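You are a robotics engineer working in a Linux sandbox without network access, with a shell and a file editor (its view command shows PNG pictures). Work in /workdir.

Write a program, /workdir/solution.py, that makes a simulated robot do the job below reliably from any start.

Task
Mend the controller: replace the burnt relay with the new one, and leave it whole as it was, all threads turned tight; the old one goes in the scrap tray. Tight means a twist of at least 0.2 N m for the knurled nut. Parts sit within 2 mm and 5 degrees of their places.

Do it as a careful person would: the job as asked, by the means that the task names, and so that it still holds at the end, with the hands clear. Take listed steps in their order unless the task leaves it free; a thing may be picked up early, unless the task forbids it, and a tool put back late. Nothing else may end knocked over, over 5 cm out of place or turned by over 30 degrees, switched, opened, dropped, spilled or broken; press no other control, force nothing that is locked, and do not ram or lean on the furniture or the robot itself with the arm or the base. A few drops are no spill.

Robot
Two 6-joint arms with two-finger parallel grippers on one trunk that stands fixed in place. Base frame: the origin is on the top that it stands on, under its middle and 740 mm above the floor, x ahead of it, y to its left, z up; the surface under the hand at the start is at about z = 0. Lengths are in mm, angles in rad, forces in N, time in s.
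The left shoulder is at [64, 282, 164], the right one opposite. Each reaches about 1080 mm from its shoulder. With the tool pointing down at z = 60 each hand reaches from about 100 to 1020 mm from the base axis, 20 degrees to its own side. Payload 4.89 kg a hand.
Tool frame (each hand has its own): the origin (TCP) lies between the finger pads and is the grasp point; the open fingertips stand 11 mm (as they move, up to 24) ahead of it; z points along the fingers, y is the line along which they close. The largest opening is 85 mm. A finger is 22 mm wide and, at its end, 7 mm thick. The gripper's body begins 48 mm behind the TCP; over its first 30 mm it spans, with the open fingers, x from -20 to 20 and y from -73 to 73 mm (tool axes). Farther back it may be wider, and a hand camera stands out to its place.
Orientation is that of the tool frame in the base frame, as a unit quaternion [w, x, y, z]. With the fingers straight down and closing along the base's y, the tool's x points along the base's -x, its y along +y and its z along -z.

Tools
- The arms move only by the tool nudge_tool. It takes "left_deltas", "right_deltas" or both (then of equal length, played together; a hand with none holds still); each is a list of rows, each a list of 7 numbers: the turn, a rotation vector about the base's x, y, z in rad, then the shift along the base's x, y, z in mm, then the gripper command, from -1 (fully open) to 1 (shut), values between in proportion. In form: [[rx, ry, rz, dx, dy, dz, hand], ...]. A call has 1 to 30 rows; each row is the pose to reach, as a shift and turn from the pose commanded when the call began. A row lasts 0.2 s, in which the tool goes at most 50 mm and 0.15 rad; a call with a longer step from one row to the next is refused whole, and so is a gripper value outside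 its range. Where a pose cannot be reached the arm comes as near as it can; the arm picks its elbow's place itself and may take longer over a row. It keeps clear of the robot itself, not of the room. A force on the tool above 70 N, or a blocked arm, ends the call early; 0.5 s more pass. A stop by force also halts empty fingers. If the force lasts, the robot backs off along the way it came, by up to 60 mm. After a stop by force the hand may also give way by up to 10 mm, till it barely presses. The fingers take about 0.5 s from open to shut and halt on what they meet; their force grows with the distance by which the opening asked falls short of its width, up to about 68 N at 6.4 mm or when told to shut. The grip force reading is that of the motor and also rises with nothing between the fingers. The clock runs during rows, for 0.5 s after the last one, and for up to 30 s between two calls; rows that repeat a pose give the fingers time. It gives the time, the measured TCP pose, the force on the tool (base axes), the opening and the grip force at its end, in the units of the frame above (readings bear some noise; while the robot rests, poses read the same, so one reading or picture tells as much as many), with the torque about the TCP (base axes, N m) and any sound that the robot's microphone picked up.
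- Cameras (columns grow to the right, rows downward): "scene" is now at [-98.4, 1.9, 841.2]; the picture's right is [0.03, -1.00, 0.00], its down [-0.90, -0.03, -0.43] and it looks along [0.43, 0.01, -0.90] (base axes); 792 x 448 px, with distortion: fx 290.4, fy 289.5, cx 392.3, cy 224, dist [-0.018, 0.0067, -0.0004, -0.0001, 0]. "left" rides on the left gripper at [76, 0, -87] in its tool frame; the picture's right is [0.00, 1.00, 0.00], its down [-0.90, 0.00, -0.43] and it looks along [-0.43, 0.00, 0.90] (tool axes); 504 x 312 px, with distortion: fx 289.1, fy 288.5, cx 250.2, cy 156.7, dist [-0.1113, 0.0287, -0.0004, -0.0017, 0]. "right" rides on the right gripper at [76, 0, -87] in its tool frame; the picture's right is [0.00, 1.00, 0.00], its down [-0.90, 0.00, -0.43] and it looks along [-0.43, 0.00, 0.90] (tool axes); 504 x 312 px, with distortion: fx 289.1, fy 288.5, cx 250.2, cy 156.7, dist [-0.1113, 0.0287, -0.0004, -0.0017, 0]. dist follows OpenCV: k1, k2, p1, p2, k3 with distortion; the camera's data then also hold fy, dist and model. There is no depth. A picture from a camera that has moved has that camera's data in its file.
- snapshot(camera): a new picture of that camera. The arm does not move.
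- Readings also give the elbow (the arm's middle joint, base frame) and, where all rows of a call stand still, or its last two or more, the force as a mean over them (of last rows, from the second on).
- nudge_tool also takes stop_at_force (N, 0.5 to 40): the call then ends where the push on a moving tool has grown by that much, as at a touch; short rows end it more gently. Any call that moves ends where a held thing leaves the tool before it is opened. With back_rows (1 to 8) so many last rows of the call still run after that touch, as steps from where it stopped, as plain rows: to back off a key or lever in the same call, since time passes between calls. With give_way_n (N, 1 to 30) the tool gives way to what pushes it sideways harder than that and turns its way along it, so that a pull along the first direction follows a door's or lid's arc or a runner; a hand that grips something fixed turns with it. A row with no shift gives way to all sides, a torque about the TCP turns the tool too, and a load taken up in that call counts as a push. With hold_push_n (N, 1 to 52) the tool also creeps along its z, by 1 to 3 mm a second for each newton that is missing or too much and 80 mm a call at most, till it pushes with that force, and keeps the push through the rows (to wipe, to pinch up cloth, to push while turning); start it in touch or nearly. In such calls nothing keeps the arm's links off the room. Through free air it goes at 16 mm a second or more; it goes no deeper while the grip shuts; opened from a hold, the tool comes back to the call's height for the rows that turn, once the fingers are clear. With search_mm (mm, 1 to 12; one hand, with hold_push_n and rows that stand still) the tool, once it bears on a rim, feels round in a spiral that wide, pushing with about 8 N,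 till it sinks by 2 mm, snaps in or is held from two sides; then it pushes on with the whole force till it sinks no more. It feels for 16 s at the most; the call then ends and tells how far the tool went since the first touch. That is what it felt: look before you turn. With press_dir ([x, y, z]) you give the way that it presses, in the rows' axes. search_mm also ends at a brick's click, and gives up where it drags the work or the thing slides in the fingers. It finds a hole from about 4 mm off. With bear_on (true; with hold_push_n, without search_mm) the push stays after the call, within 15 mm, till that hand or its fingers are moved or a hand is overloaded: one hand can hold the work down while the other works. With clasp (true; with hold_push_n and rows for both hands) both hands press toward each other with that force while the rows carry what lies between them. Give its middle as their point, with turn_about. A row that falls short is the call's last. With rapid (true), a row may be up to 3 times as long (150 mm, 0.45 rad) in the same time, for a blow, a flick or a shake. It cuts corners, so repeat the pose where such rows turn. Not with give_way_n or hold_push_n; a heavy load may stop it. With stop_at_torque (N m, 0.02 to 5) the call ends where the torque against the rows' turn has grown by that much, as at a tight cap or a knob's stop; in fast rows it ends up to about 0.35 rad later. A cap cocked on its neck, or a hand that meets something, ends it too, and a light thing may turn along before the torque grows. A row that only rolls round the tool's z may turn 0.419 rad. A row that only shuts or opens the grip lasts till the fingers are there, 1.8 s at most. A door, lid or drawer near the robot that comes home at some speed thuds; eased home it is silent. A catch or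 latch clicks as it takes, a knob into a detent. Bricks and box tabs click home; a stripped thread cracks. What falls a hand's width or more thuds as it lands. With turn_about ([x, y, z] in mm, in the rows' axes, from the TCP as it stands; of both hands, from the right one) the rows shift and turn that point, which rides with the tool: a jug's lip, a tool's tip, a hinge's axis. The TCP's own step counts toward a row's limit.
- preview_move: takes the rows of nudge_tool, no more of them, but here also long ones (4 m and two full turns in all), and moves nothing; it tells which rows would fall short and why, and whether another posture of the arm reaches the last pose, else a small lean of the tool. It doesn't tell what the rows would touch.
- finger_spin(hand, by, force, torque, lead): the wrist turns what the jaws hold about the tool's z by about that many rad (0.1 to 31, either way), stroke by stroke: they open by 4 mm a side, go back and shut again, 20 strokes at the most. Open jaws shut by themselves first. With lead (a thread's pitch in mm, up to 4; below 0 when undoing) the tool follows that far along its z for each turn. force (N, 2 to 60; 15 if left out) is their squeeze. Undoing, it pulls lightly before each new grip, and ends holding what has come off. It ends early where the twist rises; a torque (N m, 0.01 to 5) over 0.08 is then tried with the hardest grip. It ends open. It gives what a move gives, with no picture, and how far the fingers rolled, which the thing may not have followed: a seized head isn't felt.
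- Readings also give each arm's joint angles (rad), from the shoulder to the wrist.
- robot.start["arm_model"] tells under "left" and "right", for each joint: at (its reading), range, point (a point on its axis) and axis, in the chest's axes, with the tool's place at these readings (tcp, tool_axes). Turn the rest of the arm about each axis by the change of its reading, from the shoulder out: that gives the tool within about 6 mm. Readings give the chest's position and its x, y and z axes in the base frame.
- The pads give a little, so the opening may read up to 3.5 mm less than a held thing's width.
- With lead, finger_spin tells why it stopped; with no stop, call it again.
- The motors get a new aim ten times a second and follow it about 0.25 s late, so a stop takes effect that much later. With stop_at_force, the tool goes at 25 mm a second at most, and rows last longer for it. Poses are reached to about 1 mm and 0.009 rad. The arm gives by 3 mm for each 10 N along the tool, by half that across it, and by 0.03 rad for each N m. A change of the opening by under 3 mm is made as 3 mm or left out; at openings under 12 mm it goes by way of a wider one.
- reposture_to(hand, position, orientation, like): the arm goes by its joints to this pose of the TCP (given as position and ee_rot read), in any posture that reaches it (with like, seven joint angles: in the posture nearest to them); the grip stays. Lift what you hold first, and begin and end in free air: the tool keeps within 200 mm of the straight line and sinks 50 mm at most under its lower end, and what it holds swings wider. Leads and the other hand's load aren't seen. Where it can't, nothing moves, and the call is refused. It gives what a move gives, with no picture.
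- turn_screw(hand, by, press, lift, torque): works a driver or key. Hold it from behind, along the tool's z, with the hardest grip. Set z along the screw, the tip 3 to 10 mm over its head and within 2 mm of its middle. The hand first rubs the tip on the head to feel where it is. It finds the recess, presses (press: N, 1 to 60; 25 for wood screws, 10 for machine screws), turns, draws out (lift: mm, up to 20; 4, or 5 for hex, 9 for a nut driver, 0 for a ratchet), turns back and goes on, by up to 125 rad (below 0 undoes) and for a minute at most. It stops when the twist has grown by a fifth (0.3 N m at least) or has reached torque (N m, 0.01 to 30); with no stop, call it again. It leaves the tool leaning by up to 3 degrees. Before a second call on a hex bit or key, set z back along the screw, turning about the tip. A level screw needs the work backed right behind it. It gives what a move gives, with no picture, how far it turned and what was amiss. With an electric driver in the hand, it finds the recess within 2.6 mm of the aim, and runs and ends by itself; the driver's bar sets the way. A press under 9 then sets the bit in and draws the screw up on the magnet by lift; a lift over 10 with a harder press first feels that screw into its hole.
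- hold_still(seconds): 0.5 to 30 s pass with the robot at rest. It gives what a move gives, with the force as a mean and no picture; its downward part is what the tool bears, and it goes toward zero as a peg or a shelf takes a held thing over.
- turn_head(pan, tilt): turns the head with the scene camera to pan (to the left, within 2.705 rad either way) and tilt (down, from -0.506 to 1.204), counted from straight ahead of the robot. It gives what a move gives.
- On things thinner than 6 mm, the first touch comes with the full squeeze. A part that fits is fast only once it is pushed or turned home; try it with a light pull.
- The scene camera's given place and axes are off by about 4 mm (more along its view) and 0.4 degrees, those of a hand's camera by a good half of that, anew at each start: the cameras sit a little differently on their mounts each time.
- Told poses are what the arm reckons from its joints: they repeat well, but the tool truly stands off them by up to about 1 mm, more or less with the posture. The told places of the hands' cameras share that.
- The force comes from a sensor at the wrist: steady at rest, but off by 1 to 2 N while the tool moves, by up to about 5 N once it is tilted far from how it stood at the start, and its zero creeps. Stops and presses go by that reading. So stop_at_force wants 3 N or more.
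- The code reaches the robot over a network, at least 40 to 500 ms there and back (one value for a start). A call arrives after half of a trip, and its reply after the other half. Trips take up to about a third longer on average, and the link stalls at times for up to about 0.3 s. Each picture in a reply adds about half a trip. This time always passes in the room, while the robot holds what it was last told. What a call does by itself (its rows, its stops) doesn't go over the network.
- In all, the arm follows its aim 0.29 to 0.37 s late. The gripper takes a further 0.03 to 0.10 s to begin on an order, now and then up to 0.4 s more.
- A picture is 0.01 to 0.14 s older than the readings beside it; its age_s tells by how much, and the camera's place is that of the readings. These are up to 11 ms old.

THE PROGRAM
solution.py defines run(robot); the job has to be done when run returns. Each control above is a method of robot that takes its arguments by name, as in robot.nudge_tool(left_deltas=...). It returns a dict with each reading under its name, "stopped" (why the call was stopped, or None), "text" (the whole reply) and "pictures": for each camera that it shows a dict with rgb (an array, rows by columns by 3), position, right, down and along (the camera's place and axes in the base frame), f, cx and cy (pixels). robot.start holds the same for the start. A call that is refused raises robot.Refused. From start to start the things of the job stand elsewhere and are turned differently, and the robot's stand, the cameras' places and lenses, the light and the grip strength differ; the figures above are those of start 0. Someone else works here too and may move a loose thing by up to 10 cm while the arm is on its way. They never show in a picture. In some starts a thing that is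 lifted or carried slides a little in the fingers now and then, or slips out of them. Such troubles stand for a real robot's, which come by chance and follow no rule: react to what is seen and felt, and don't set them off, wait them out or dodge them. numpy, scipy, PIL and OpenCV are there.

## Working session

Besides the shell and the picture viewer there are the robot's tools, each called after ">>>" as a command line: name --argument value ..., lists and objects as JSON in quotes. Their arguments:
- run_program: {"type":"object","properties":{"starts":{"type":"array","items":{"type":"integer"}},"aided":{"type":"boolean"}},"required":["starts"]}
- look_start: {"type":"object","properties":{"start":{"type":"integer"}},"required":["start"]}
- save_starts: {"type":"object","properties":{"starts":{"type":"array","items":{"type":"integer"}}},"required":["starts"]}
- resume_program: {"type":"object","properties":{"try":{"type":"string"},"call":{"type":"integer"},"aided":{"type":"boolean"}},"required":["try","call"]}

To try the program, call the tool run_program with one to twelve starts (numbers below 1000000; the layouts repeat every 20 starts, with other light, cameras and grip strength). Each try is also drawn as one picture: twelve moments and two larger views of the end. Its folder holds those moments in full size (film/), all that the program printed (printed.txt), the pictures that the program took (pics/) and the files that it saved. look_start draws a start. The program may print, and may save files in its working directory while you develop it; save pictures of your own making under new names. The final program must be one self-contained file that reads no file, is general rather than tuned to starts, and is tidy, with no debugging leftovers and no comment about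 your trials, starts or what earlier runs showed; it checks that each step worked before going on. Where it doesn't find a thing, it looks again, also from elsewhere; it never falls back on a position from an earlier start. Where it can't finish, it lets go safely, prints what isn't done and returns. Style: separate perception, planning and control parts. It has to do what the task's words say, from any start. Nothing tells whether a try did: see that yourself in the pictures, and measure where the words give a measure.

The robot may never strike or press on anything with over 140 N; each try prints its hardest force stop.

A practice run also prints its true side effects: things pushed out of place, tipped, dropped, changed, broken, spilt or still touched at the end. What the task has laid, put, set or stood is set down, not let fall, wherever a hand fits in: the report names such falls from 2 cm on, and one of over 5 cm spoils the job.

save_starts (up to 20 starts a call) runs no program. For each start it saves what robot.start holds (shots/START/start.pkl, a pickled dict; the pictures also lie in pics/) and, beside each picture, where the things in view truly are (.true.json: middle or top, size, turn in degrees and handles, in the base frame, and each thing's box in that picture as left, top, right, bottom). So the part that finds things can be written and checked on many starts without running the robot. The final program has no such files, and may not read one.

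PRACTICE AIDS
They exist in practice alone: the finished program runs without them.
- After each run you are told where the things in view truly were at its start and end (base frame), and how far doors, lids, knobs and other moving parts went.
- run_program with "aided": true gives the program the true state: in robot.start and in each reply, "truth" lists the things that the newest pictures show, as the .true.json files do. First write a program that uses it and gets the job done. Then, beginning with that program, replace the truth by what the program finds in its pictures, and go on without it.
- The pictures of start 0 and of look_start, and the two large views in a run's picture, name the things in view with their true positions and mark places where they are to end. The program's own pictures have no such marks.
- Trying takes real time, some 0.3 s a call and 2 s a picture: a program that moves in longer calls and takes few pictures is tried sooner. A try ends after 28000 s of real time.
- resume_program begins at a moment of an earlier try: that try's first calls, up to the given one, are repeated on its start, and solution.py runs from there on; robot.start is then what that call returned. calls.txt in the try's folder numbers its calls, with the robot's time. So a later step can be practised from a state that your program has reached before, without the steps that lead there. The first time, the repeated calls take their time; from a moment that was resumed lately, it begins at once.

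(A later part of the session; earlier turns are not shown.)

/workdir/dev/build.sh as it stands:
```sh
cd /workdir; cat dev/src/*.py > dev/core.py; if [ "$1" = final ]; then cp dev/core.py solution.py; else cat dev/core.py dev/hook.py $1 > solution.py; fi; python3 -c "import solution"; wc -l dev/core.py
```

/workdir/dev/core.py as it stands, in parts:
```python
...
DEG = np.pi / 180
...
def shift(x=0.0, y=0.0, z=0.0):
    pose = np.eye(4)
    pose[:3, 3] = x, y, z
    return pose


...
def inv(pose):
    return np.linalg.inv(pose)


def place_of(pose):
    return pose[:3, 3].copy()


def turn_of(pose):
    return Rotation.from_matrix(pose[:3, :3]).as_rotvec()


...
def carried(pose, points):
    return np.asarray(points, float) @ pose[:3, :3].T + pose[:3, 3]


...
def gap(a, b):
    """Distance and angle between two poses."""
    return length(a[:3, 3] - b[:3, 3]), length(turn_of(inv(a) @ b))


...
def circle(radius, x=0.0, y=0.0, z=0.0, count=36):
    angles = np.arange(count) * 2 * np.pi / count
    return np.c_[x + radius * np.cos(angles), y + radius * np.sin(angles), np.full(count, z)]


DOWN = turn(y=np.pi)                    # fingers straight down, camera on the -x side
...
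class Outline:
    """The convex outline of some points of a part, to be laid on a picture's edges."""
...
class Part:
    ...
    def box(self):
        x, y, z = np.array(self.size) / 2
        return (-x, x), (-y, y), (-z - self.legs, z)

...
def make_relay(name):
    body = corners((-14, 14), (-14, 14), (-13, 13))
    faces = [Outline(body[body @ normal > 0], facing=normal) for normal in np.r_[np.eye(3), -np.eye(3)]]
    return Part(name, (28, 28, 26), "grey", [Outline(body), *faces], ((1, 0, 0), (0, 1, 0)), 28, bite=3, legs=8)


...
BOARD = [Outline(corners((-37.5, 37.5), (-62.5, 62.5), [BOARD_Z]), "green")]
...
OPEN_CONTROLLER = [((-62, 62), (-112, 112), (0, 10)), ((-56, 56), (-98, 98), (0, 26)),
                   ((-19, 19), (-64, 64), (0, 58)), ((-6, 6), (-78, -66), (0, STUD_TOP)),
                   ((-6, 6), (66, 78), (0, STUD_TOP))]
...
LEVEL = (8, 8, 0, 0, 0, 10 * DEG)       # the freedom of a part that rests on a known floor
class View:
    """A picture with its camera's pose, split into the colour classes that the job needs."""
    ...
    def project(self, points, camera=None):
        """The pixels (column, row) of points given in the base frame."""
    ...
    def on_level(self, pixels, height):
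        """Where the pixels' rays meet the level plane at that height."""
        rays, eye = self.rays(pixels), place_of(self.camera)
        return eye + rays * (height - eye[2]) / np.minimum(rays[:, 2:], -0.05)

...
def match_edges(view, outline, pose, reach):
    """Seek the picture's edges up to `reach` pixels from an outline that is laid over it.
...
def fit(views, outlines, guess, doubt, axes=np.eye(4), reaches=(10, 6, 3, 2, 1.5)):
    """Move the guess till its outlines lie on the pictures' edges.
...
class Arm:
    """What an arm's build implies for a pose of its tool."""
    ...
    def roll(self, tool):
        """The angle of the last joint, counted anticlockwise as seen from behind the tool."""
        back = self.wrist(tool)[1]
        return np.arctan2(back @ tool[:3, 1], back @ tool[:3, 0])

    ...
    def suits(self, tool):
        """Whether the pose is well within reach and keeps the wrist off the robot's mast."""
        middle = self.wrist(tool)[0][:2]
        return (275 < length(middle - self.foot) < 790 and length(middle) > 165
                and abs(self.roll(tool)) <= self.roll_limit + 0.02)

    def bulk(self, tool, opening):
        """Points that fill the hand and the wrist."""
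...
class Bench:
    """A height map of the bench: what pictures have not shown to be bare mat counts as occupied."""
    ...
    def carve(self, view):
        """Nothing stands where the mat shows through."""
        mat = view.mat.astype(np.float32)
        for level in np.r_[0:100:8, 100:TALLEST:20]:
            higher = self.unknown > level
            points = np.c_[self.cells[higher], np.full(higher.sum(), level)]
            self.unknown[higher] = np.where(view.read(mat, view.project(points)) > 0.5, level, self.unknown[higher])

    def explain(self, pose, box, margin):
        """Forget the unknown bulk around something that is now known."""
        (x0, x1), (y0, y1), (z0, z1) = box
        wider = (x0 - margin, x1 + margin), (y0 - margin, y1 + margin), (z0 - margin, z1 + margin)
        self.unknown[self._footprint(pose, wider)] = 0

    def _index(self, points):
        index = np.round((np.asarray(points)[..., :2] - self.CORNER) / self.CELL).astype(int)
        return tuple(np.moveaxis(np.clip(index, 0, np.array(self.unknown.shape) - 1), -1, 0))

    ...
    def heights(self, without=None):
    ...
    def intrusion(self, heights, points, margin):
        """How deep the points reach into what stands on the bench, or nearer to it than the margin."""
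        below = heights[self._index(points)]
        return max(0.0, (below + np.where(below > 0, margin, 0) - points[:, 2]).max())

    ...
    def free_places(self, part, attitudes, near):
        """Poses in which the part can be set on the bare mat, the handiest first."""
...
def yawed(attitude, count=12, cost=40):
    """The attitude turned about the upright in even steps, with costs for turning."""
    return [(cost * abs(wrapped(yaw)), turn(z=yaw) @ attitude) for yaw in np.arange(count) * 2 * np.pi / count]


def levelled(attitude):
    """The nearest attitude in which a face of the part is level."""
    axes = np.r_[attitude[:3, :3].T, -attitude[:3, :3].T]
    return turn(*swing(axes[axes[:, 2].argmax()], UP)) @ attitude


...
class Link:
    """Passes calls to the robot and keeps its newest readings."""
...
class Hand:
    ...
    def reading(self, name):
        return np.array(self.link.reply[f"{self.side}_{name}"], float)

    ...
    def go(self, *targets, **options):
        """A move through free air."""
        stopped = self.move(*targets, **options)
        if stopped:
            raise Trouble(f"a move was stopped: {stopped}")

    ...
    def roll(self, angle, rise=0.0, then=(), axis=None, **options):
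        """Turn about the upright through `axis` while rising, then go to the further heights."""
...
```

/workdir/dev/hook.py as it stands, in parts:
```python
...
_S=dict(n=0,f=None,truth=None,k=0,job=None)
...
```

View /workdir/dev/out.png

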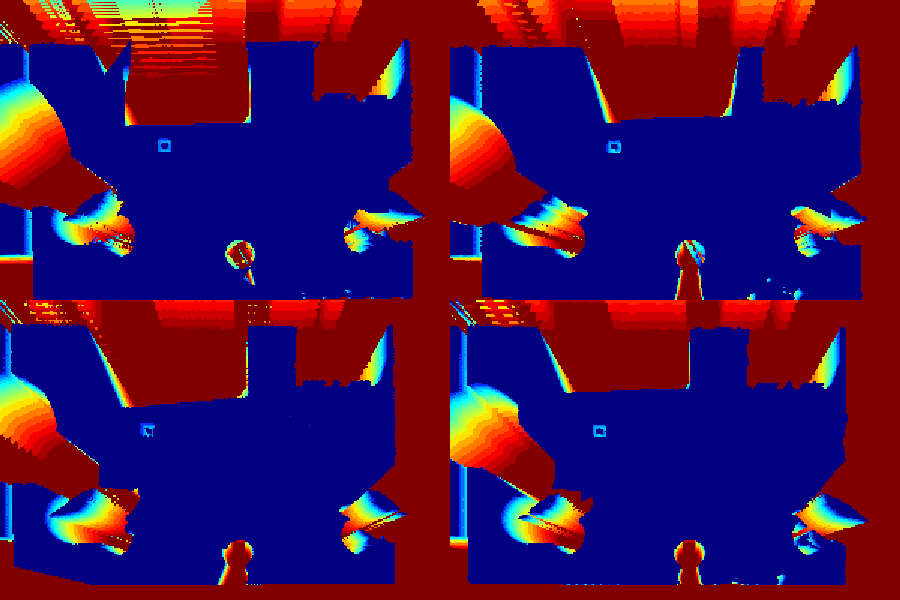

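View /workdir/runs/020_start4/film.png

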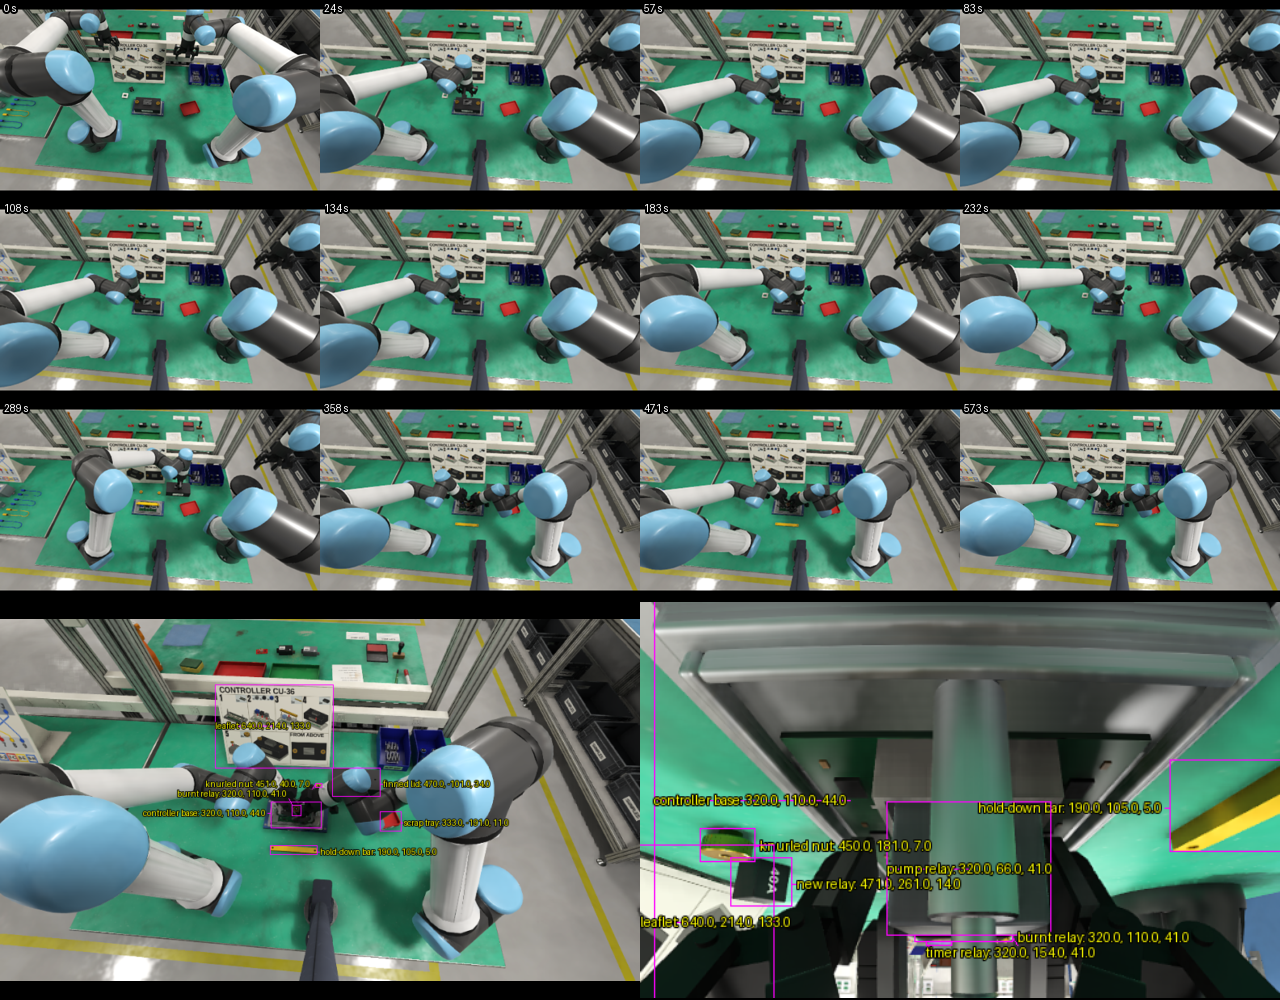

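```bash
cd /workdir && dev/L 020_start4 TROUBLE 22 1; echo; KEEP=1 dev/L 020_start1 TROUBLE 10 2; echo; dev/L 020_start4 "STEP take_off_nut" 0 22
```

```text
P v017 left look<look<measure_base
 fit measure_base [320. 110.4 0.] r[0. 0. 0.3] 0.73
 relay_tops (array([7.4, 96.2, -44.], dtype=float32), array([2.5, 46.5, -102.5], dtype=float32))
C 331.1 travel<pull_burnt_relay<scrap_burnt_relay l [319.4 181. 152.6] e [-0.3 0.2 -0.4] F [-0.2 -0.2 0.5] w 38.1 
C 332.8 travel<pull_burnt_relay<scrap_burnt_relay l [319.1 186.3 152.5] e [-0.5 0.1 -0.5] F [0.6 -0.1 0.2] w 38.1 
C 338.1 travel<pull_burnt_relay<scrap_burnt_relay r [319.8 72.8 134.7] e [-0.4 0.4 -0.] F [0.4 0.1 -0.9] w 62.4 
C 339.8 settle<pull_burnt_relay<scrap_burnt_relay r [319.7 102.9 69.6] e [-0.3 0.5 -0.1] F [0.5 -0.6 -1.5] w 62.4 
C 341.1 settle<pull_burnt_relay<scrap_burnt_relay r [320.9 101.6 69.5] e [0.9 -0.8 -0.2] F [0.5 -0.2 -1.7] w 62.4 
C 342.4 settle<pull_burnt_relay<scrap_burnt_relay r [319.4 102.8 69.4] e [-0.6 0.4 -0.3] F [0.4 0. -1.7] w 62.4 
C 343.7 settle<pull_burnt_relay<scrap_burnt_relay r [319.7 102.7 70.5] e [-0.3 0.3 0.8] F [0.7 -0.1 -1.5] w 62.4 
C 345.6 pull_burnt_relay<scrap_burnt_relay r [319.4 102.8 50.4] e [-0.6 0.4 0.7] F [0. 0. -1.4] w 62.4 
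C 347.7 pull_burnt_relay<scrap_burnt_relay r [319.6 102.4 45.1] e [0. 0. 0.] F [0.2 -0.1 -0.1] w 62.4 stopped in row 7 (right hand): the force on the tool changed by as m
C 349.8 pull_burnt_relay<scrap_burnt_relay r [320.4 102.3 44.9] e [0.8 -0.1 9.1] F [-2.9 -1.3 21.1] w 61.4 
C 351.5 pull_burnt_relay<scrap_burnt_relay r [320.5 102.3 44.8] e [0.9 -0.1 12.3] F [-1.8 -1.1 29.] w 62.1 
C 352.9 pull_burnt_relay<scrap_burnt_relay r [320.5 102.3 44.7] e [0.9 -0.1 13.2] F [-1.6 -1. 31.6] w 62.1 
C 354.2 pull_burnt_relay<scrap_burnt_relay l [319.8 140. 128.5] e [-0. -0.1 -0.3] F [0.4 1.4 -0.1] w 38.1 
C 355.7 settle<pull_burnt_relay<scrap_burnt_relay l [319.7 124.4 86.8] e [-0.2 -0.3 0.3] F [0.7 0.8 0.8] w 38.1 
C 357.0 settle<pull_burnt_relay<scrap_burnt_relay l [319.7 124.4 87.1] e [-0.2 -0.3 0.6] F [0.4 0.6 0.3] w 38.1 
C 358.3 settle<pull_burnt_relay<scrap_burnt_relay l [320.9 125.8 86.1] e [1. 1.1 -0.4] F [0.3 0.8 0.9] w 38.1 
C 359.6 settle<pull_burnt_relay<scrap_burnt_relay l [319.1 124.6 86.3] e [-0.8 -0.1 -0.2] F [0.3 0.7 0.3] w 38.1 
C 361.7 pull_burnt_relay<scrap_burnt_relay l [319.2 119. 69.5] e [0. 0. 0.] F [1.2 1.3 1.8] w 38.1 stopped in row 6 (left hand): the force on the tool changed by as much 
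TROUBLE the fingers met something beside the burnt relay
C 362.8 back_off l [319.2 119. 69.6] e [0. 0. 0.1] F [0.6 1.1 0.9] w 38.1 

 fit find_in_hand [169.2 119.8 20.8] r[-0.3 -0.2 0.9] 0.35
 fit find_in_hand [169.2 120.1 22.1] r[0.4 -0.2 0.9] 0.54
 fit find_in_hand [169.2 120.5 33.3] r[-3.4 -0.3 0.9] 0.53
 fit find_in_hand [169.3 118. 21.2] r[0.4 -0.2 0.9] 0.44
 fit find_in_hand [169.2 120. 21.] r[-0.5 -0.2 0.9] 0.51
 fit find_in_hand [169.2 120.5 30.8] r[-6.4 -0.3 0.9] 0.62
 fit find_in_hand [169.2 120. 21.] r[-0.6 -0.2 0.9] 0.51
 find_in_hand bar was [-0.7 0. -20.8] r[-0.1 0.1 -90.] now [-0.3 0. -17.3] r[-5.3 5.3 -89.9]
C 342.8 set_down<set_aside<take_off l [170. 118.5 44.6] e [-0. 0.2 0.4] F [-0.3 0.5 0.1] w 17.9 
C 344.5 set_down<set_aside<take_off l [169.7 117.9 33.7] e [0. 0. 0.] F [-0.3 0.6 -0.4] w 17.9 stopped in row 4 (left hand): the force on the tool changed by as much as w
TROUBLE the bar met something above its place
C 345.6 back_off l [169.6 118. 33.8] e [-0.1 0.1 0.1] F [-0.1 0.7 -0.6] w 17.9 
C 348.5 back_off l [170.1 118.8 78.9] e [0.4 0.9 0.2] F [-1.1 0.8 -0.4] w 17.9 

STEP take_off_nut 39.5 cpu 2
C 45.4 travel<reach_for_nut<unscrew l [320.1 182.3 141.2] e [0. 0.2 -0.5] F [-0.4 0.2 0.6] w 36.5 
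P v009 left look<look<reach_for_nut
 fit refine [320.6 181.9 78.] r[0. 0. 0.] 1.00
C 47.1 settle<reach_for_nut<unscrew l [320.5 182.2 112.4] e [-0.1 0.3 -0.3] F [-0.3 -0.1 0.5] w 36.5 
C 48.4 settle<reach_for_nut<unscrew l [320.5 182.3 112.4] e [-0.1 0.4 -0.3] F [-0.1 -0.3 0.8] w 36.5 
C 49.7 settle<reach_for_nut<unscrew l [320.5 181.3 113.4] e [-0.1 -0.6 0.7] F [-0.2 0.5 0.1] w 36.5 
C 51.0 settle<reach_for_nut<unscrew l [320.5 182. 112.4] e [-0.1 0.1 -0.3] F [-0.3 0. 0.3] w 36.5 
C 52.6 reach_for_nut<unscrew<take_off_nut l [320.7 181.8 96.5] e [0.1 -0.1 -0.2] F [-0.5 0.4 0.7] w 36.5 
C 53.9 settle<reach_for_nut<unscrew l [320.7 181.8 96.7] e [0.1 -0.1 -0.] F [-0.2 0.4 0.8] w 36.5 
C 55.2 settle<reach_for_nut<unscrew l [320.7 181.7 96.6] e [0.1 -0.2 -0.1] F [-0.4 0. 0.7] w 36.5 
C 56.5 settle<reach_for_nut<unscrew l [320.8 181.6 96.6] e [0.2 -0.3 -0.1] F [-0.3 0. 0.5] w 36.5 
C 57.8 settle<reach_for_nut<unscrew l [320.6 183.1 96.4] e [0. 1.2 -0.3] F [-0.1 0. 0.3] w 36.5 
C 59.1 set_opening<unscrew<take_off_nut l [320.7 182.5 96.7] e [0.1 0.6 -0.] F [0.8 -1.7 0.4] w 25.6 
C 63.6 roll<unscrew<take_off_nut l [320.8 182.1 97.5] e [0.2 0.2 -2.1] F [0.5 -0.7 -5.9] w 25.6 
C 64.7 unscrew<take_off_nut l [320.8 182.1 97.5] e [0.2 0.2 -0.1] F [-0.6 0. 0.] w 25.6 
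C 66.0 set_opening<unscrew<take_off_nut l [320.8 182.1 97.4] e [0.2 0.2 -0.2] F [-0.1 -0.1 -0.1] w 36.5 
C 70.2 roll<unscrew<take_off_nut l [320.6 182.4 97.2] e [0. 0.5 -0.4] F [-0.2 0. 0.5] w 36.5 
C 71.5 set_opening<unscrew<take_off_nut l [320.4 182.2 97.4] e [-0.2 0.3 -0.2] F [-0.4 0.4 0.5] w 25.6 
C 76.0 roll<unscrew<take_off_nut l [320.2 182. 98.5] e [-0.4 0.1 -2.] F [0.1 -0.6 -5.5] w 25.6 
C 77.1 unscrew<take_off_nut l [320.3 182.1 98.4] e [-0.3 0.2 -0.1] F [-0.8 0.6 0.2] w 25.6 
C 78.4 set_opening<unscrew<take_off_nut l [320.3 182.1 98.4] e [-0.3 0.2 -0.1] F [0.3 -0.4 0.1] w 36.5 
C 82.7 roll<unscrew<take_off_nut l [320.2 182.5 98.1] e [-0.4 0.6 -0.4] F [0.1 -0.5 0.1] w 36.5 
```

```bash
cd /workdir && ls dev/*.py | tr '\n' ' '; grep -l "40" dev/e*.py | tr '\n' ' '; ls runs | tr '\n' ' '
```

```text
dev/base.py dev/core.py dev/e1.py dev/e10.py dev/e11.py dev/e12.py dev/e13.py dev/e2.py dev/e3.py dev/e4.py dev/e5.py dev/e6.py dev/e7.py dev/e8.py dev/e9.py dev/g1.py dev/hook.py dev/masks.py dev/mont.py dev/rect.py dev/showmap.py dev/t1.py dev/t2.py dev/t3.py dev/e1.py dev/e12.py dev/e2.py dev/e3.py dev/e4.py dev/e5.py dev/e6.py dev/e7.py dev/e8.py dev/e9.py 002_start1 003_start0 004_start0 005_start0 006_start0 007_start0 008_start0 009_start1 010_start0 011_start0 012_start1 013_start0 014_start0 015_start0 016_start0 017_start0 018_start0 018_start1 018_start10 018_start11 018_start13 018_start15 018_start17 018_start3 018_start4 018_start7 018_start8 018_start9 019_start0 019_start1 019_start2 019_start3 020_start0 020_start1 020_start3 020_start4 
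```

```bash
cd /workdir && cat > dev/v.py <<'E'
import sys,pickle,glob,numpy as np,cv2
sys.path.insert(0,'/workdir/dev')
from core import *
import core
np.set_printoptions(precision=1,suppress=True,linewidth=200)
def P(T): return 'None' if T is None else '%s r%s'%(place_of(T),turn_of(T)/DEG)
def load(run,k):
    d=pickle.load(open(f'/workdir/runs/{run}/v{k:03d}.pkl' if k is not None else run,'rb'))
    d['pic']['rgb']=cv2.imdecode(d['png'],1)
    v=View(d['pic'],d['err'],d['tool'],d['opening']); v.d=d; v.raw=d['pic']['rgb']
    return v
def mk(name): return dict(nut=make_nut,lid=make_lid,bar=make_bar,tray=make_tray)[name]() if 'relay' not in name else make_relay(name)
def draw(v,items=(),s=1.5,gamma=0.8):
    im=cv2.resize((255*(v.raw/255.)**gamma).astype(np.uint8),None,fx=s,fy=s,interpolation=cv2.INTER_CUBIC)[...,::-1].copy()
    for outlines,pose,col in items:
        if pose is None: continue
        for o in outlines:
            pts,nr,found,seen=match_edges(v,o,pose,1.5)
            local=carried(inv(v.camera)@pose,o.points); fl=(local[:,:2]/np.maximum(local[:,2:],20)*300).astype(np.float32)
            ring=cv2.convexHull(fl,returnPoints=False)[:,0]; q=o.points[ring]
            q=np.concatenate([np.linspace(a,b,8) for a,b in zip(q,np.roll(q,-1,0))])
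            px=(v.project(carried(pose,q))+.5)*s-.5
            cv2.polylines(im,[(px*16).astype(np.int32)],True,col,1,cv2.LINE_AA,4)
            for f in found: cv2.circle(im,tuple(((f+.5)*s).astype(int)),1,(0,0,255),-1)
    return im
def out(ims,cols=2):
    h=max(i.shape[0] for i in ims); w=max(i.shape[1] for i in ims)
    ims=[cv2.copyMakeBorder(i,0,h-i.shape[0],0,w-i.shape[1],0) for i in ims]
    while len(ims)%cols: ims.append(0*ims[0])
    cv2.imwrite('/workdir/dev/out.png',np.vstack([np.hstack(ims[i:i+cols]) for i in range(0,len(ims),cols)]))
E
grep -h -E "^P.*(check_grip|measure)|^   find_in_hand|fit (refine|measure)" runs/020_start{1,4}/log.txt | sed -E 's/ +/ /g' | cut -c1-140; grep -A3 "check_grip" runs/020_start1/log.txt | grep -E "fit|^P" | sed -E 's/ +/ /g'
```

```text
 fit refine [271.1 131.8 78. ] r[0. 0. 0.3] 1.00
P v012 left look<check_grip<set_aside
 find_in_hand nut was [ -0. 0. -17.8] r[ 0.1 -0.1 -120. ] now [ -0.3 -0. -17.8] r[ 0.1 -0.1 -120. ]
 fit refine [270.8 -12.3 78. ] r[0. 0. 0.3] 1.00
P v014 left look<check_grip<set_aside
 find_in_hand nut was [ -0.3 0. -18.1] r[ 0.1 -0.1 -120. ] now [ -0.8 0. -18.1] r[ 0.1 -0.1 -120. ]
 fit refine [270.7 59.9 46.5] r[0. 0. 0.5] 1.00
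P v016 left look<check_grip<set_aside
 find_in_hand lid was [ -0.1 0. -50.8] r[ 0.3 -0.3 -90. ] now None
 fit refine [270.9 59.5 63. ] r[0. 0. 0.5] 0.89
P v018 left look<check_grip<set_aside
 find_in_hand bar was [ -0.7 0. -20.8] r[ -0.1 0.1 -90. ] now [ -0.3 0. -17.3] r[ -5.3 5.3 -89.9]
 fit refine [320.6 181.9 78. ] r[0. 0. 0.] 1.00
P v010 left look<check_grip<set_aside
 find_in_hand nut was [ -0.4 0. -18.5] r[ 0.2 -0. -150. ] now [ -0.3 0. -16.7] r[ 2.3 -0.6 -150. ]
 fit refine [320.5 38.2 78. ] r[ 0. 0. -0.1] 0.97
P v012 left look<check_grip<set_aside
 find_in_hand nut was [ -0.4 0. -18.9] r[ 0.1 -0. -120. ] now [ 0.7 0. -18.7] r[ 1.8 -1.1 -120. ]
 fit refine [320.3 110.7 46.5] r[0. 0. 0.2] 1.00
P v014 left look<check_grip<set_aside
 find_in_hand lid was [ 0.7 -0. -50.6] r[ 0. -0. -90.] now [ 1.4 0. -50.6] r[ 0. -0. -90.]
 fit refine [320.5 110.5 63. ] r[0. 0. 0.1] 0.86
P v016 left look<check_grip<set_aside
 find_in_hand bar was [ -0.1 0. -20.3] r[ 0. -0. -90.] now [ -5.2 0. -20.1] r[ -1.5 1.5 -90. ]
P v017 left look<look<measure_base
 fit measure_base [320. 110.4 0. ] r[0. 0. 0.3] 0.73
P v018 left look<look<measure_base
 fit measure_base [319.9 110.4 0. ] r[ 0. 0. -0.] 0.65
P v019 left look<look<measure_base
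 fit measure_base [319.7 110.2 0. ] r[0. 0. 0.] 0.59
P v020 left look<look<measure_base
 fit measure_base [320.1 110.5 0. ] r[ 0. 0. -0.4] 0.63
P v021 left look<look<measure_base
 fit measure_base [320.1 110.5 0. ] r[ 0. 0. -0.1] 0.71
P v012 left look<check_grip<set_aside
 fit find_in_hand [389.3 99.9 28.9] r[ -0.3 0. -106.1] 0.94
 fit find_in_hand [385.3 98.9 33.9] r[ -4.4 1.8 -106.1] 0.94
P v014 left look<check_grip<set_aside
 fit find_in_hand [409. 340. 28.5] r[ -0. -0.2 -32.1] 0.89
 fit find_in_hand [409. 338.6 30.4] r[ -0.7 -0.4 -32.1] 0.89
P v016 left look<check_grip<set_aside
 fit find_in_hand [-130. 160.6 46.6] r[ -0.3 -0.1 -89.2] 0.53
 fit find_in_hand [-129.8 160.6 46.7] r[ -0.1 -0.3 -89.2] 0.54
P v018 left look<check_grip<set_aside
 fit find_in_hand [169.2 120.4 27.6] r[ 0. -0.2 0.9] 0.29
 fit find_in_hand [169.2 120.5 31.1] r[-6.6 -0.3 0.9] 0.65
```

```bash
cd /workdir/dev && cat > t4.py <<'E'
from v import *
ims=[]
for run,k in [('020_start1',18),('020_start4',16),('020_start1',16),('020_start4',10),('020_start4',12)]:
    v=load(run,k); p=mk(v.d['load']); ims.append(draw(v,[(p.outlines,v.tool@v.d['load_pose'],(255,255,0))],1.3))
v=load('020_start4',17); ims.append(draw(v,[(BOARD,v.d['controller'],(255,255,0))],1.3))
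out(ims)
E
python3 t4.py
```

```text
(no output)
```

View /workdir/dev/out.png

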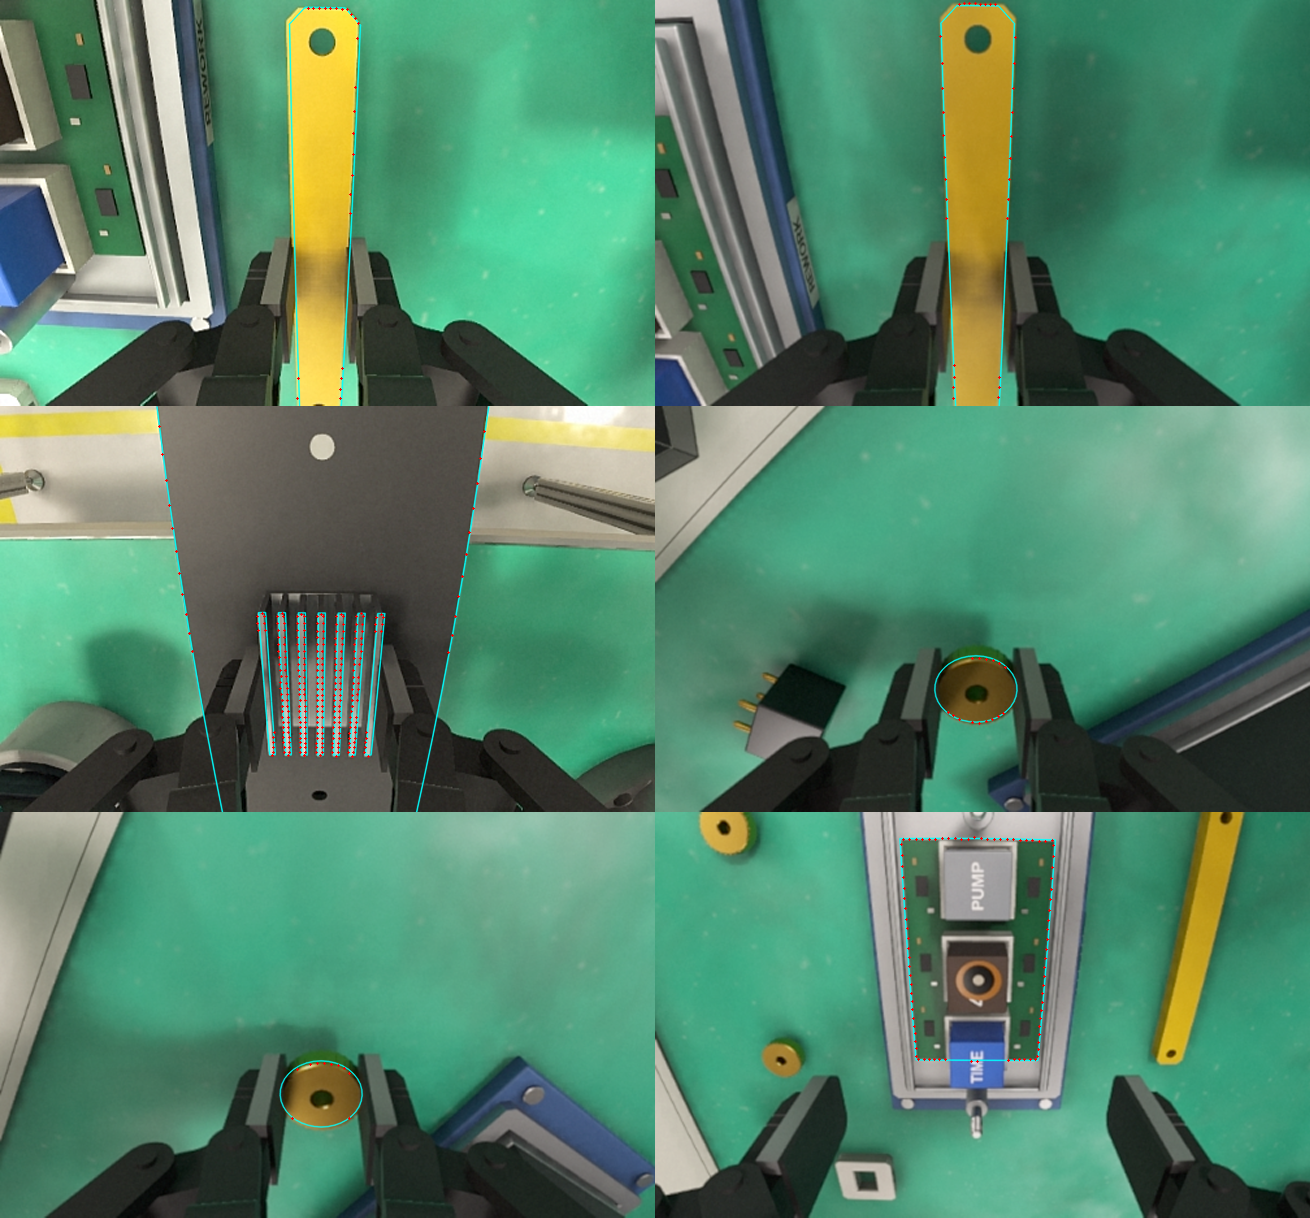

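```bash
cd /workdir/dev && cat > t5.py <<'E'
from v import *
st=pickle.load(open('/workdir/shots/0/start.pkl','rb'))
L=Arm(st['arm_model']['left']); R=Arm(st['arm_model']['right']); print(L.foot,R.foot,L.offset,L.hand_length)
run='020_start0'; v=load(run,12); print(v.d['who'])
parts=[]
for n,p,f,_ in v.d['parts']: q=mk(n); q.pose=p; parts.append(q)
b=Bench(parts); b.controller=v.d['controller']; b.carve(View(st['pictures']['scene']))
for k in range(1,12):
    u=load(run,k)
    if 'check_grip' not in u.d['who']: b.carve(u)
b.explain(b.controller,OPEN_CONTROLLER[0],14)
for q in parts[4:]:
    if q.pose is not None: b.explain(q.pose,q.box(),14)
h=b.heights(parts[1])
im=cv2.applyColorMap((np.sqrt(h/280)*255).astype(np.uint8),cv2.COLORMAP_JET)[::-1,::-1]
cv2.imwrite('out.png',cv2.resize(im,None,fx=2,fy=2,interpolation=0))
lp=v.d['load_pose']; print(P(lp))
for pose in b.free_places(parts[1],yawed(levelled(parts[1].pose)),place_of(parts[1].pose))[:400:50]:
    t=pose@inv(lp); pts=L.bulk(t,40.5); below=h[b._index(pts)]; i=(below+np.where(below>0,8,0)-pts[:,2]).argmax()
    print(P(pose),L.suits(t),b.intrusion(h,pts,8),pts[i])
E
python3 t5.py
```

```text
[ 60. 420.] [  60. -420.] -133.9522632031114 242.05598
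look<check_grip<set_aside
[-0.4  0.  18.4] r[-155.8   89.9   -0.3]
[130. -20.   7.] r[ 0.   0.  -0.2] False 70.94678088491827 [ 35.   20.  217.1]
[130. -80.   7.] r[  0.    0.  -60.2] False 70.79509537555862 [ 40.6  -4.4 217.2]
[110. -80.   7.] r[  0.    0.  -60.2] False 70.80641722593944 [ 24.1  -2.9 217.2]
[ 130. -100.    7.] r[ 0.   0.  89.8] False 70.52561392974184 [ 41.4   8.8 217.5]
[ 130. -180.    7.] r[  0.    0.  -30.2] True 0.0 [ 109.8 -169.3    2.9]
[ 390. -180.    7.] r[  0.    0.  -60.2] True 70.69906173818737 [439.6  -4.5 217.3]
[ 130. -160.    7.] r[ 0.   0.  29.8] True 50.86133458269987 [ 45.1 -15.8 217.1]
[410. -80.   7.] r[  0.    0.  -60.2] True 70.65147162565395 [438.4  31.8 217.3]
```

```bash
cd /workdir && python3 - <<'E'
import json,glob
for s in range(20):
    f=glob.glob(f'shots/{s}/**/*scene.true.json',recursive=True)[0]; t=json.load(open(f))
    t=t if isinstance(t,list) else t.get('things')
    g={}
    for o in t: g.setdefault(o['name'],o)
    if s==0: print(g['leaflet'])
    f=lambda n:(tuple(int(x) for x in (g[n].get('middle') or g[n].get('top'))[:2]) if n in g else None)
    print(s,f('finned lid'),'leaf',f('leaflet'),'tray',f('scrap tray'),'relay',f('new relay'))
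E
```

```text
{'name': 'leaflet', 'centre': [525.0, 173.0, 133.0], 'size': [420.0, 193.0, 265.0], 'yaw': -89.0, 'tilt': 0, 'foot_top_z': [0.0, 265.0], 'box': [264, 93, 412, 188]}Traceback (most recent call last):
  File "<stdin>", line 9, in <module>
  File "<stdin>", line 8, in <lambda>
TypeError: 'NoneType' object is not subscriptable
```

View /workdir/dev/out.png

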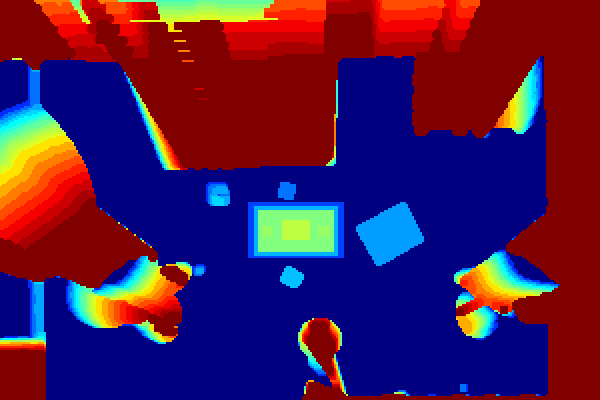

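```bash
cd /workdir/dev && cat > t6.py <<'E'
from v import *
import json
for s in (0,3):
    st=pickle.load(open(f'/workdir/shots/{s}/start.pkl','rb')); v=View(st['pictures']['scene'])
    t=json.load(open(glob.glob(f'/workdir/shots/{s}/**/*scene.true.json',recursive=True)[0])); t=t if isinstance(t,list) else t['things']
    l=[o for o in t if o['name']=='leaflet'][0]; b=l['box']; print(l['centre'],v.on_level([(b[0]+b[2])/2,b[1]+2],265),v.on_level([(b[0]+b[2])/2,b[3]-2],0))
views=[(f,load(f,None)) for f in sorted(glob.glob('/workdir/runs/020_*/v0[01]*.pkl'))]
def offs(v,o,pose,reach=3):
    pts,nr,found,seen=match_edges(v,o,pose,reach)
    d=((found-v.project(carried(pose,pts)))*nr).sum(1)
    depth=carried(inv(v.camera)@pose,pts)[:,2]
    return pts,d*depth/289,seen
def rep(v,o,pose,groups):
    pts,d,seen=offs(v,o,pose); return ' '.join('%s %.2f(%d)'%(n,np.median(d[g(pts)]) if g(pts).any() else np.nan,g(pts).sum()) for n,g in groups.items())
al={'all':lambda p:p[:,0]<999}
for f,v in views:
    who=v.d['who']; tag=f[14:]
    if 'take_off' in who or 'check_grip' in who or 'reach_for' in who:
        name=v.d['load'] or ('nut' if 'reach' in who else 'lid' if v.d['parts'][2][2] else 'bar')
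        p=mk(name)
        if v.d['load']: pose=v.tool@v.d['load_pose']
        else: pose=min([q for n,q,_,_ in v.d['parts'] if n==name],key=lambda q:gap(q,v.tool)[0])
        z=p.size[2]/2
        holes=[Outline(circle(3.2,y=y,z=z,count=20)) for y in ((0,) if name=='nut' else (-72,72))]
        pose,sh=fit([v],p.outlines+holes,pose,LEVEL,reaches=(4,3,2,1.5))
        s=' H '.join(rep(v,h,pose,al) for h in holes)
        if name=='bar': s+=' '+rep(v,p.outlines[0],pose,dict(side=lambda p:abs(p[:,1])<70,end=lambda p:abs(p[:,1])>79.9,ch=lambda p:abs(abs(p[:,1])-78)<1.8))
        if name=='nut': s+=' R '+rep(v,p.outlines[0],pose,al)
        if name=='lid': s+=' '+rep(v,p.outlines[0],pose,dict(side=lambda p:abs(p[:,1])<85,end=lambda p:abs(p[:,1])>88))+' fin '+rep(v,p.outlines[4],pose,dict(side=lambda p:abs(p[:,1])<27,end=lambda p:abs(p[:,1])>27.9))
        print(name,'held' if v.d['load'] else 'seat','%.2f'%sh,s)
E
python3 t6.py | sort
```

```text
[525.0, 173.0, 133.0] [[569.1 174.6 265. ]] [[437.8 204.5   0. ]]
[596.0, 182.0, 133.0] [[708.7 164.6 265. ]] [[469.2 273.    0. ]]
bar held 0.76 all 0.25(20) H all -0.32(8) side 0.12(24) end -0.02(7) ch 0.73(8)
bar held 0.79 all -0.16(6) H all 0.26(20) side 0.12(24) end -0.03(7) ch 0.78(8)
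bar held 0.83 all 0.19(20) H all nan(0) side 0.15(22) end -0.02(8) ch 0.73(8)
bar seat 0.78 all 0.10(20) H all -0.51(19) side 0.23(44) end -0.21(7) ch 0.56(7)
bar seat 0.89 all -0.08(20) H all -0.10(20) side 0.15(44) end -0.41(6) ch 0.45(6)
bar seat 0.89 all -0.18(20) H all -0.13(20) side 0.17(44) end -0.32(7) ch 0.44(6)
lid held 0.96 all 0.21(20) H all 0.18(20) side 0.12(24) end nan(0) fin side -0.04(48) end 0.22(2)
lid held 0.96 all 0.24(20) H all 0.08(20) side 0.16(22) end nan(0) fin side -0.13(48) end 0.14(2)
lid held 0.96 all 0.26(20) H all 0.17(20) side -0.02(22) end nan(0) fin side -0.17(48) end 0.03(2)
lid seat 0.93 all -0.93(20) H all -0.19(20) side -0.04(30) end -0.12(22) fin side -0.06(42) end 0.08(2)
lid seat 0.94 all -0.91(20) H all -0.07(20) side -0.06(30) end -0.29(22) fin side -0.02(42) end 0.12(2)
lid seat 0.94 all -0.99(20) H all -0.16(20) side -0.10(30) end 0.01(23) fin side -0.08(42) end -0.05(2)
lid seat 0.94 all -1.05(20) H all -0.37(20) side -0.05(30) end -0.10(23) fin side -0.22(42) end 0.04(2)
nut held 0.59 all 0.30(20) R all -0.00(19)
nut held 0.67 all 0.54(20) R all 0.06(19)
nut held 0.67 all 0.55(20) R all 0.07(19)
nut held 0.72 all 0.35(20) R all 0.06(19)
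nut held 0.74 all 0.38(20) R all 0.12(18)
nut held 0.77 all 0.36(20) R all 0.18(18)
nut held 0.79 all 0.17(20) R all 0.18(19)
nut held 0.84 all 0.23(20) R all 0.03(18)
nut seat 0.96 all 0.11(20) R all 0.21(36)
nut seat 0.98 all 0.19(20) R all 0.15(36)
nut seat 1.00 all 0.10(20) R all 0.17(36)
nut seat 1.00 all 0.12(20) R all 0.15(36)
nut seat 1.00 all 0.15(20) R all 0.19(36)
nut seat 1.00 all 0.15(20) R all 0.23(36)
nut seat 1.00 all 0.17(20) R all 0.12(36)
nut seat 1.00 all 0.25(20) R all 0.16(36)
```

```bash
cd /workdir/dev && cat > t7.py <<'E'
from v import *
views=[(f,load(f,None)) for f in sorted(glob.glob('/workdir/runs/020_*/v0[01]*.pkl'))]
ims=[]
for f,v in views:
    if v.d['load']=='nut':
        o=[Outline(circle(13.15,z=7),'red'),Outline(circle(3.4,z=7,count=20))]
        pose=v.tool@v.d['load_pose']
        im=draw(v,[(o,pose,(255,255,0))],4); c=(v.project(carried(pose,(0,0,7)))*4).astype(int)
        ims.append(im[c[1]-150:c[1]+130,c[0]-160:c[0]+160])
out(ims,4)
E
python3 t7.py
```

```text
(no output)
```

View /workdir/dev/out.png

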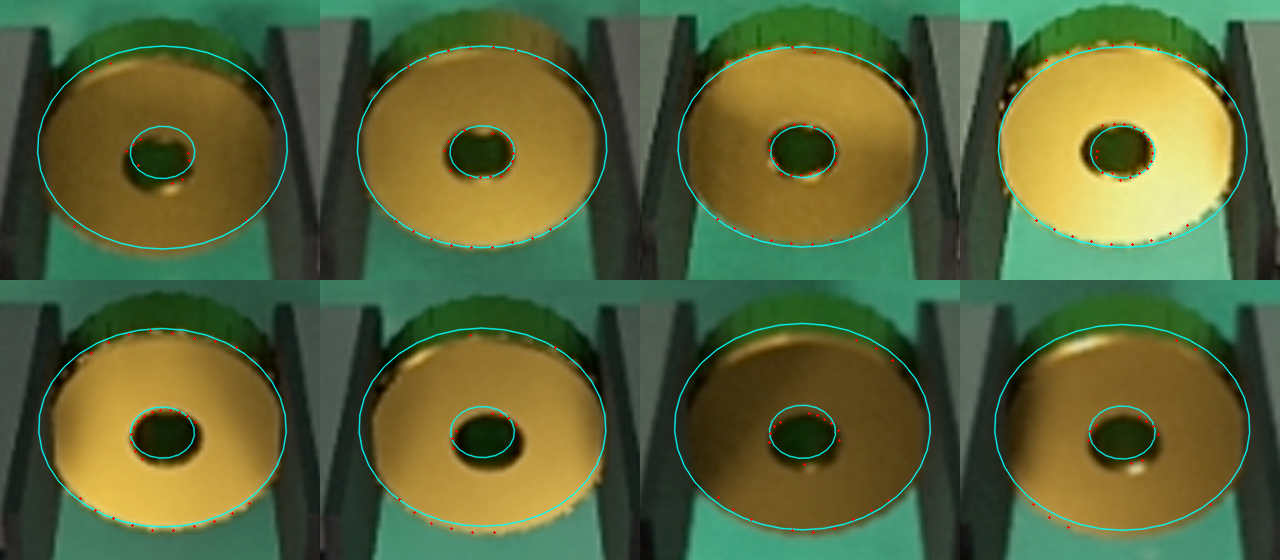

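```bash
cd /workdir && cat > dev/x1.py <<'E'

def run(robot):
    _S['f']=open('log.txt','w'); link=Link(robot); h=link.hands[0]; D=[]
    T=shift(300,150,200)@DOWN
    def rec(tag): D.append((tag,h.aim.copy(),h.pose,h.reading('joint angles')))
    h.go(T,rest=1); rec('big')
    for i in range(3): h.go(T); rec('same')
    for ax in range(3):
        for i in range(12): h.go(shift(*np.eye(3)[ax]*0.2)@h.aim); rec('step%d'%ax)
    for d in (3,15):
      for i in range(6):
        h.go(shift(z=d)@T); h.go(T,speed=25); rec('from above %d'%d)
    for i in range(6):
        h.go(shift(z=5)@T,T,speed=25); rec('onecall')
    for i in range(6):
        h.go(shift(*circle(5,count=6)[i])@T); h.go(T,speed=25); rec('side')
    for i in range(5):
        h.go(shift(z=5)@T); h.go(T,speed=25,rest=10); rec('longrest')
    for i in range(12):
        h.go(shift(z=-2)@h.aim,speed=25); rec('down2')
    for i in range(8):
        h.go(shift(z=-2)@h.aim,speed=25,stop_at_force=5); rec('down2g')
    _pk.dump(D,open('d.pkl','wb'))
E
bash dev/build.sh dev/x1.py
```

```text
1550 dev/core.py
```

>>> run_program --starts '[3]' --aided true

```text
start 3: the program ran to its end; ended at 123 s after 112 calls; force stops 0; side effects: none; picture: runs/021_start3/film.png
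truly, at the start (base frame, mm): finned lid middle [320.0, 110.0, 56.0], turned -90.0 degrees; new relay middle [428.0, 80.0, 14.0], turned -179.0 degrees; knurled nut middle [320.0, 182.0, 78.0], turned -90.0 degrees; knurled nut middle [320.0, 38.0, 78.0], turned -90.0 degrees; scrap tray top [392.0, -162.0, 4.0], turned -115.0 degrees; leaflet middle [596.0, 182.0, 133.0], turned -85.0 degrees; heat sink middle [610.0, -256.0, 14.0], turned -91.0 degrees; parts bin middle [640.0, -255.0, 35.0], turned -91.0 degrees; heat sink middle [669.0, -255.0, 14.0], turned -92.0 degrees; scrap tray middle [392.0, -162.0, 11.0], turned -115.0 degrees; capacitor middle [595.0, -378.0, 23.0], turned -88.0 degrees; capacitor middle [638.0, -378.0, 23.0], turned -87.0 degrees; parts bin middle [640.0, -400.0, 35.0], turned -88.0 degrees; capacitor middle [597.0, -424.0, 23.0], turned -90.0 degrees; capacitor middle [640.0, -423.0, 23.0], turned -88.0 degrees
truly, at the end (base frame, mm): finned lid middle [320.0, 110.0, 56.0], turned -90.0 degrees; new relay middle [428.0, 80.0, 14.0], turned -179.0 degrees; knurled nut middle [320.0, 182.0, 78.0], turned -90.0 degrees; knurled nut middle [320.0, 38.0, 78.0], turned -90.0 degrees; scrap tray top [392.0, -162.0, 4.0], turned -115.0 degrees; controller base middle [320.0, 110.0, 44.0], turned -90.0 degrees; leaflet middle [596.0, 182.0, 133.0], turned -85.0 degrees; scrap tray middle [392.0, -162.0, 11.0], turned -115.0 degrees; heat sink middle [610.0, -256.0, 14.0], turned -91.0 degrees; parts bin middle [640.0, -255.0, 35.0], turned -91.0 degrees; heat sink middle [669.0, -255.0, 14.0], turned -92.0 degrees; capacitor middle [595.0, -378.0, 23.0], turned -88.0 degrees; capacitor middle [638.0, -378.0, 23.0], turned -87.0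 degrees; parts bin middle [640.0, -400.0, 35.0], turned -88.0 degrees; capacitor middle [597.0, -424.0, 23.0], turned -90.0 degrees; capacitor middle [640.0, -423.0, 23.0], turned -88.0 degrees
```

```bash
cd /workdir/dev && python3 - <<'E'
from v import *
import itertools
D=pickle.load(open('../runs/021_start3/d.pkl','rb'))
for tag,g in itertools.groupby(D,key=lambda d:d[0]):
    print(tag,' | '.join('%d %d %d (%d %d %d)'%(*np.round(10*(place_of(p)-place_of(a))),*np.round(10*turn_of(p@inv(a))/DEG)) for _,a,p,q in g))
E
```

```text
big -8 3 0 (0 0 1)
same -5 4 1 (0 0 1) | -5 4 1 (0 0 1) | -5 4 1 (0 0 1)
step0 4 0 2 (0 0 1) | 1 0 1 (0 0 1) | -1 0 1 (0 0 1) | -2 0 1 (0 0 1) | -5 0 1 (0 0 1) | 2 0 -1 (0 0 1) | -2 0 -1 (0 0 1) | -4 0 -1 (0 0 1) | -6 0 -1 (0 0 1) | 4 -2 -2 (0 0 1) | 1 -2 -2 (0 0 1) | -1 -2 -2 (0 0 1)
step1 -1 -4 -3 (0 0 1) | 0 3 0 (0 0 1) | 1 1 0 (0 0 1) | 1 -1 0 (0 0 1) | 1 -2 0 (0 0 1) | 1 -4 0 (0 0 1) | 1 -7 0 (0 0 1) | 2 2 -2 (0 0 1) | 3 0 -2 (0 0 1) | 3 -2 -2 (0 0 1) | 3 -4 -2 (0 0 1) | 3 -6 -2 (0 0 1)
step2 3 -6 -4 (0 0 1) | 4 3 4 (0 0 1) | 4 1 -1 (0 0 1) | 4 1 -3 (0 0 1) | 4 1 -5 (0 0 1) | 3 0 5 (0 0 1) | 3 0 3 (0 0 1) | 3 0 1 (0 0 1) | 3 0 -1 (0 0 1) | 3 0 -3 (0 0 1) | 5 1 3 (0 0 1) | 4 1 0 (0 0 1)
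from above 3 0 -5 4 (0 0 1) | -2 0 2 (0 0 1) | -2 0 1 (0 0 1) | 1 -1 2 (0 0 1) | -1 -2 -3 (0 0 1) | -1 0 0 (0 0 1)
from above 15 0 -3 5 (0 0 1) | -1 -1 2 (0 0 1) | 0 -3 4 (0 0 1) | -1 0 1 (0 0 1) | 0 -1 4 (0 0 1) | 1 0 2 (0 0 1)
onecall 1 0 0 (0 0 1) | 1 0 2 (0 0 1) | 2 0 2 (0 0 1) | 4 -1 0 (0 0 1) | -6 -3 4 (0 0 1) | 1 -3 1 (0 0 1)
side -1 3 3 (0 0 1) | 2 -2 3 (0 0 1) | 0 3 0 (0 0 1) | 0 0 -1 (0 0 1) | 0 1 -5 (-1 0 1) | 2 -3 -3 (-1 0 1)
longrest 1 -4 5 (0 0 1) | -1 -2 -3 (0 0 1) | -1 -2 -2 (0 0 1) | -2 0 0 (0 0 1) | -4 -2 3 (0 0 1)
down2 -2 -2 2 (0 0 1) | -5 -1 3 (0 0 1) | -4 -2 2 (0 0 1) | -2 -3 -1 (0 0 1) | -2 -3 1 (0 0 1) | -3 -3 1 (0 0 1) | -4 -2 -1 (0 0 1) | -5 -1 -2 (0 0 1) | -5 -1 -1 (0 0 1) | -4 -3 -3 (0 0 1) | -3 -2 1 (0 0 1) | -4 0 0 (0 0 1)
down2g -4 -2 -2 (0 0 1) | -4 -3 -2 (0 0 1) | -3 1 -3 (0 0 1) | -1 -4 1 (0 0 1) | -4 -2 -1 (0 0 1) | -3 -4 0 (0 0 1) | -4 -1 0 (0 0 1) | -3 -1 -2 (0 0 1)
```

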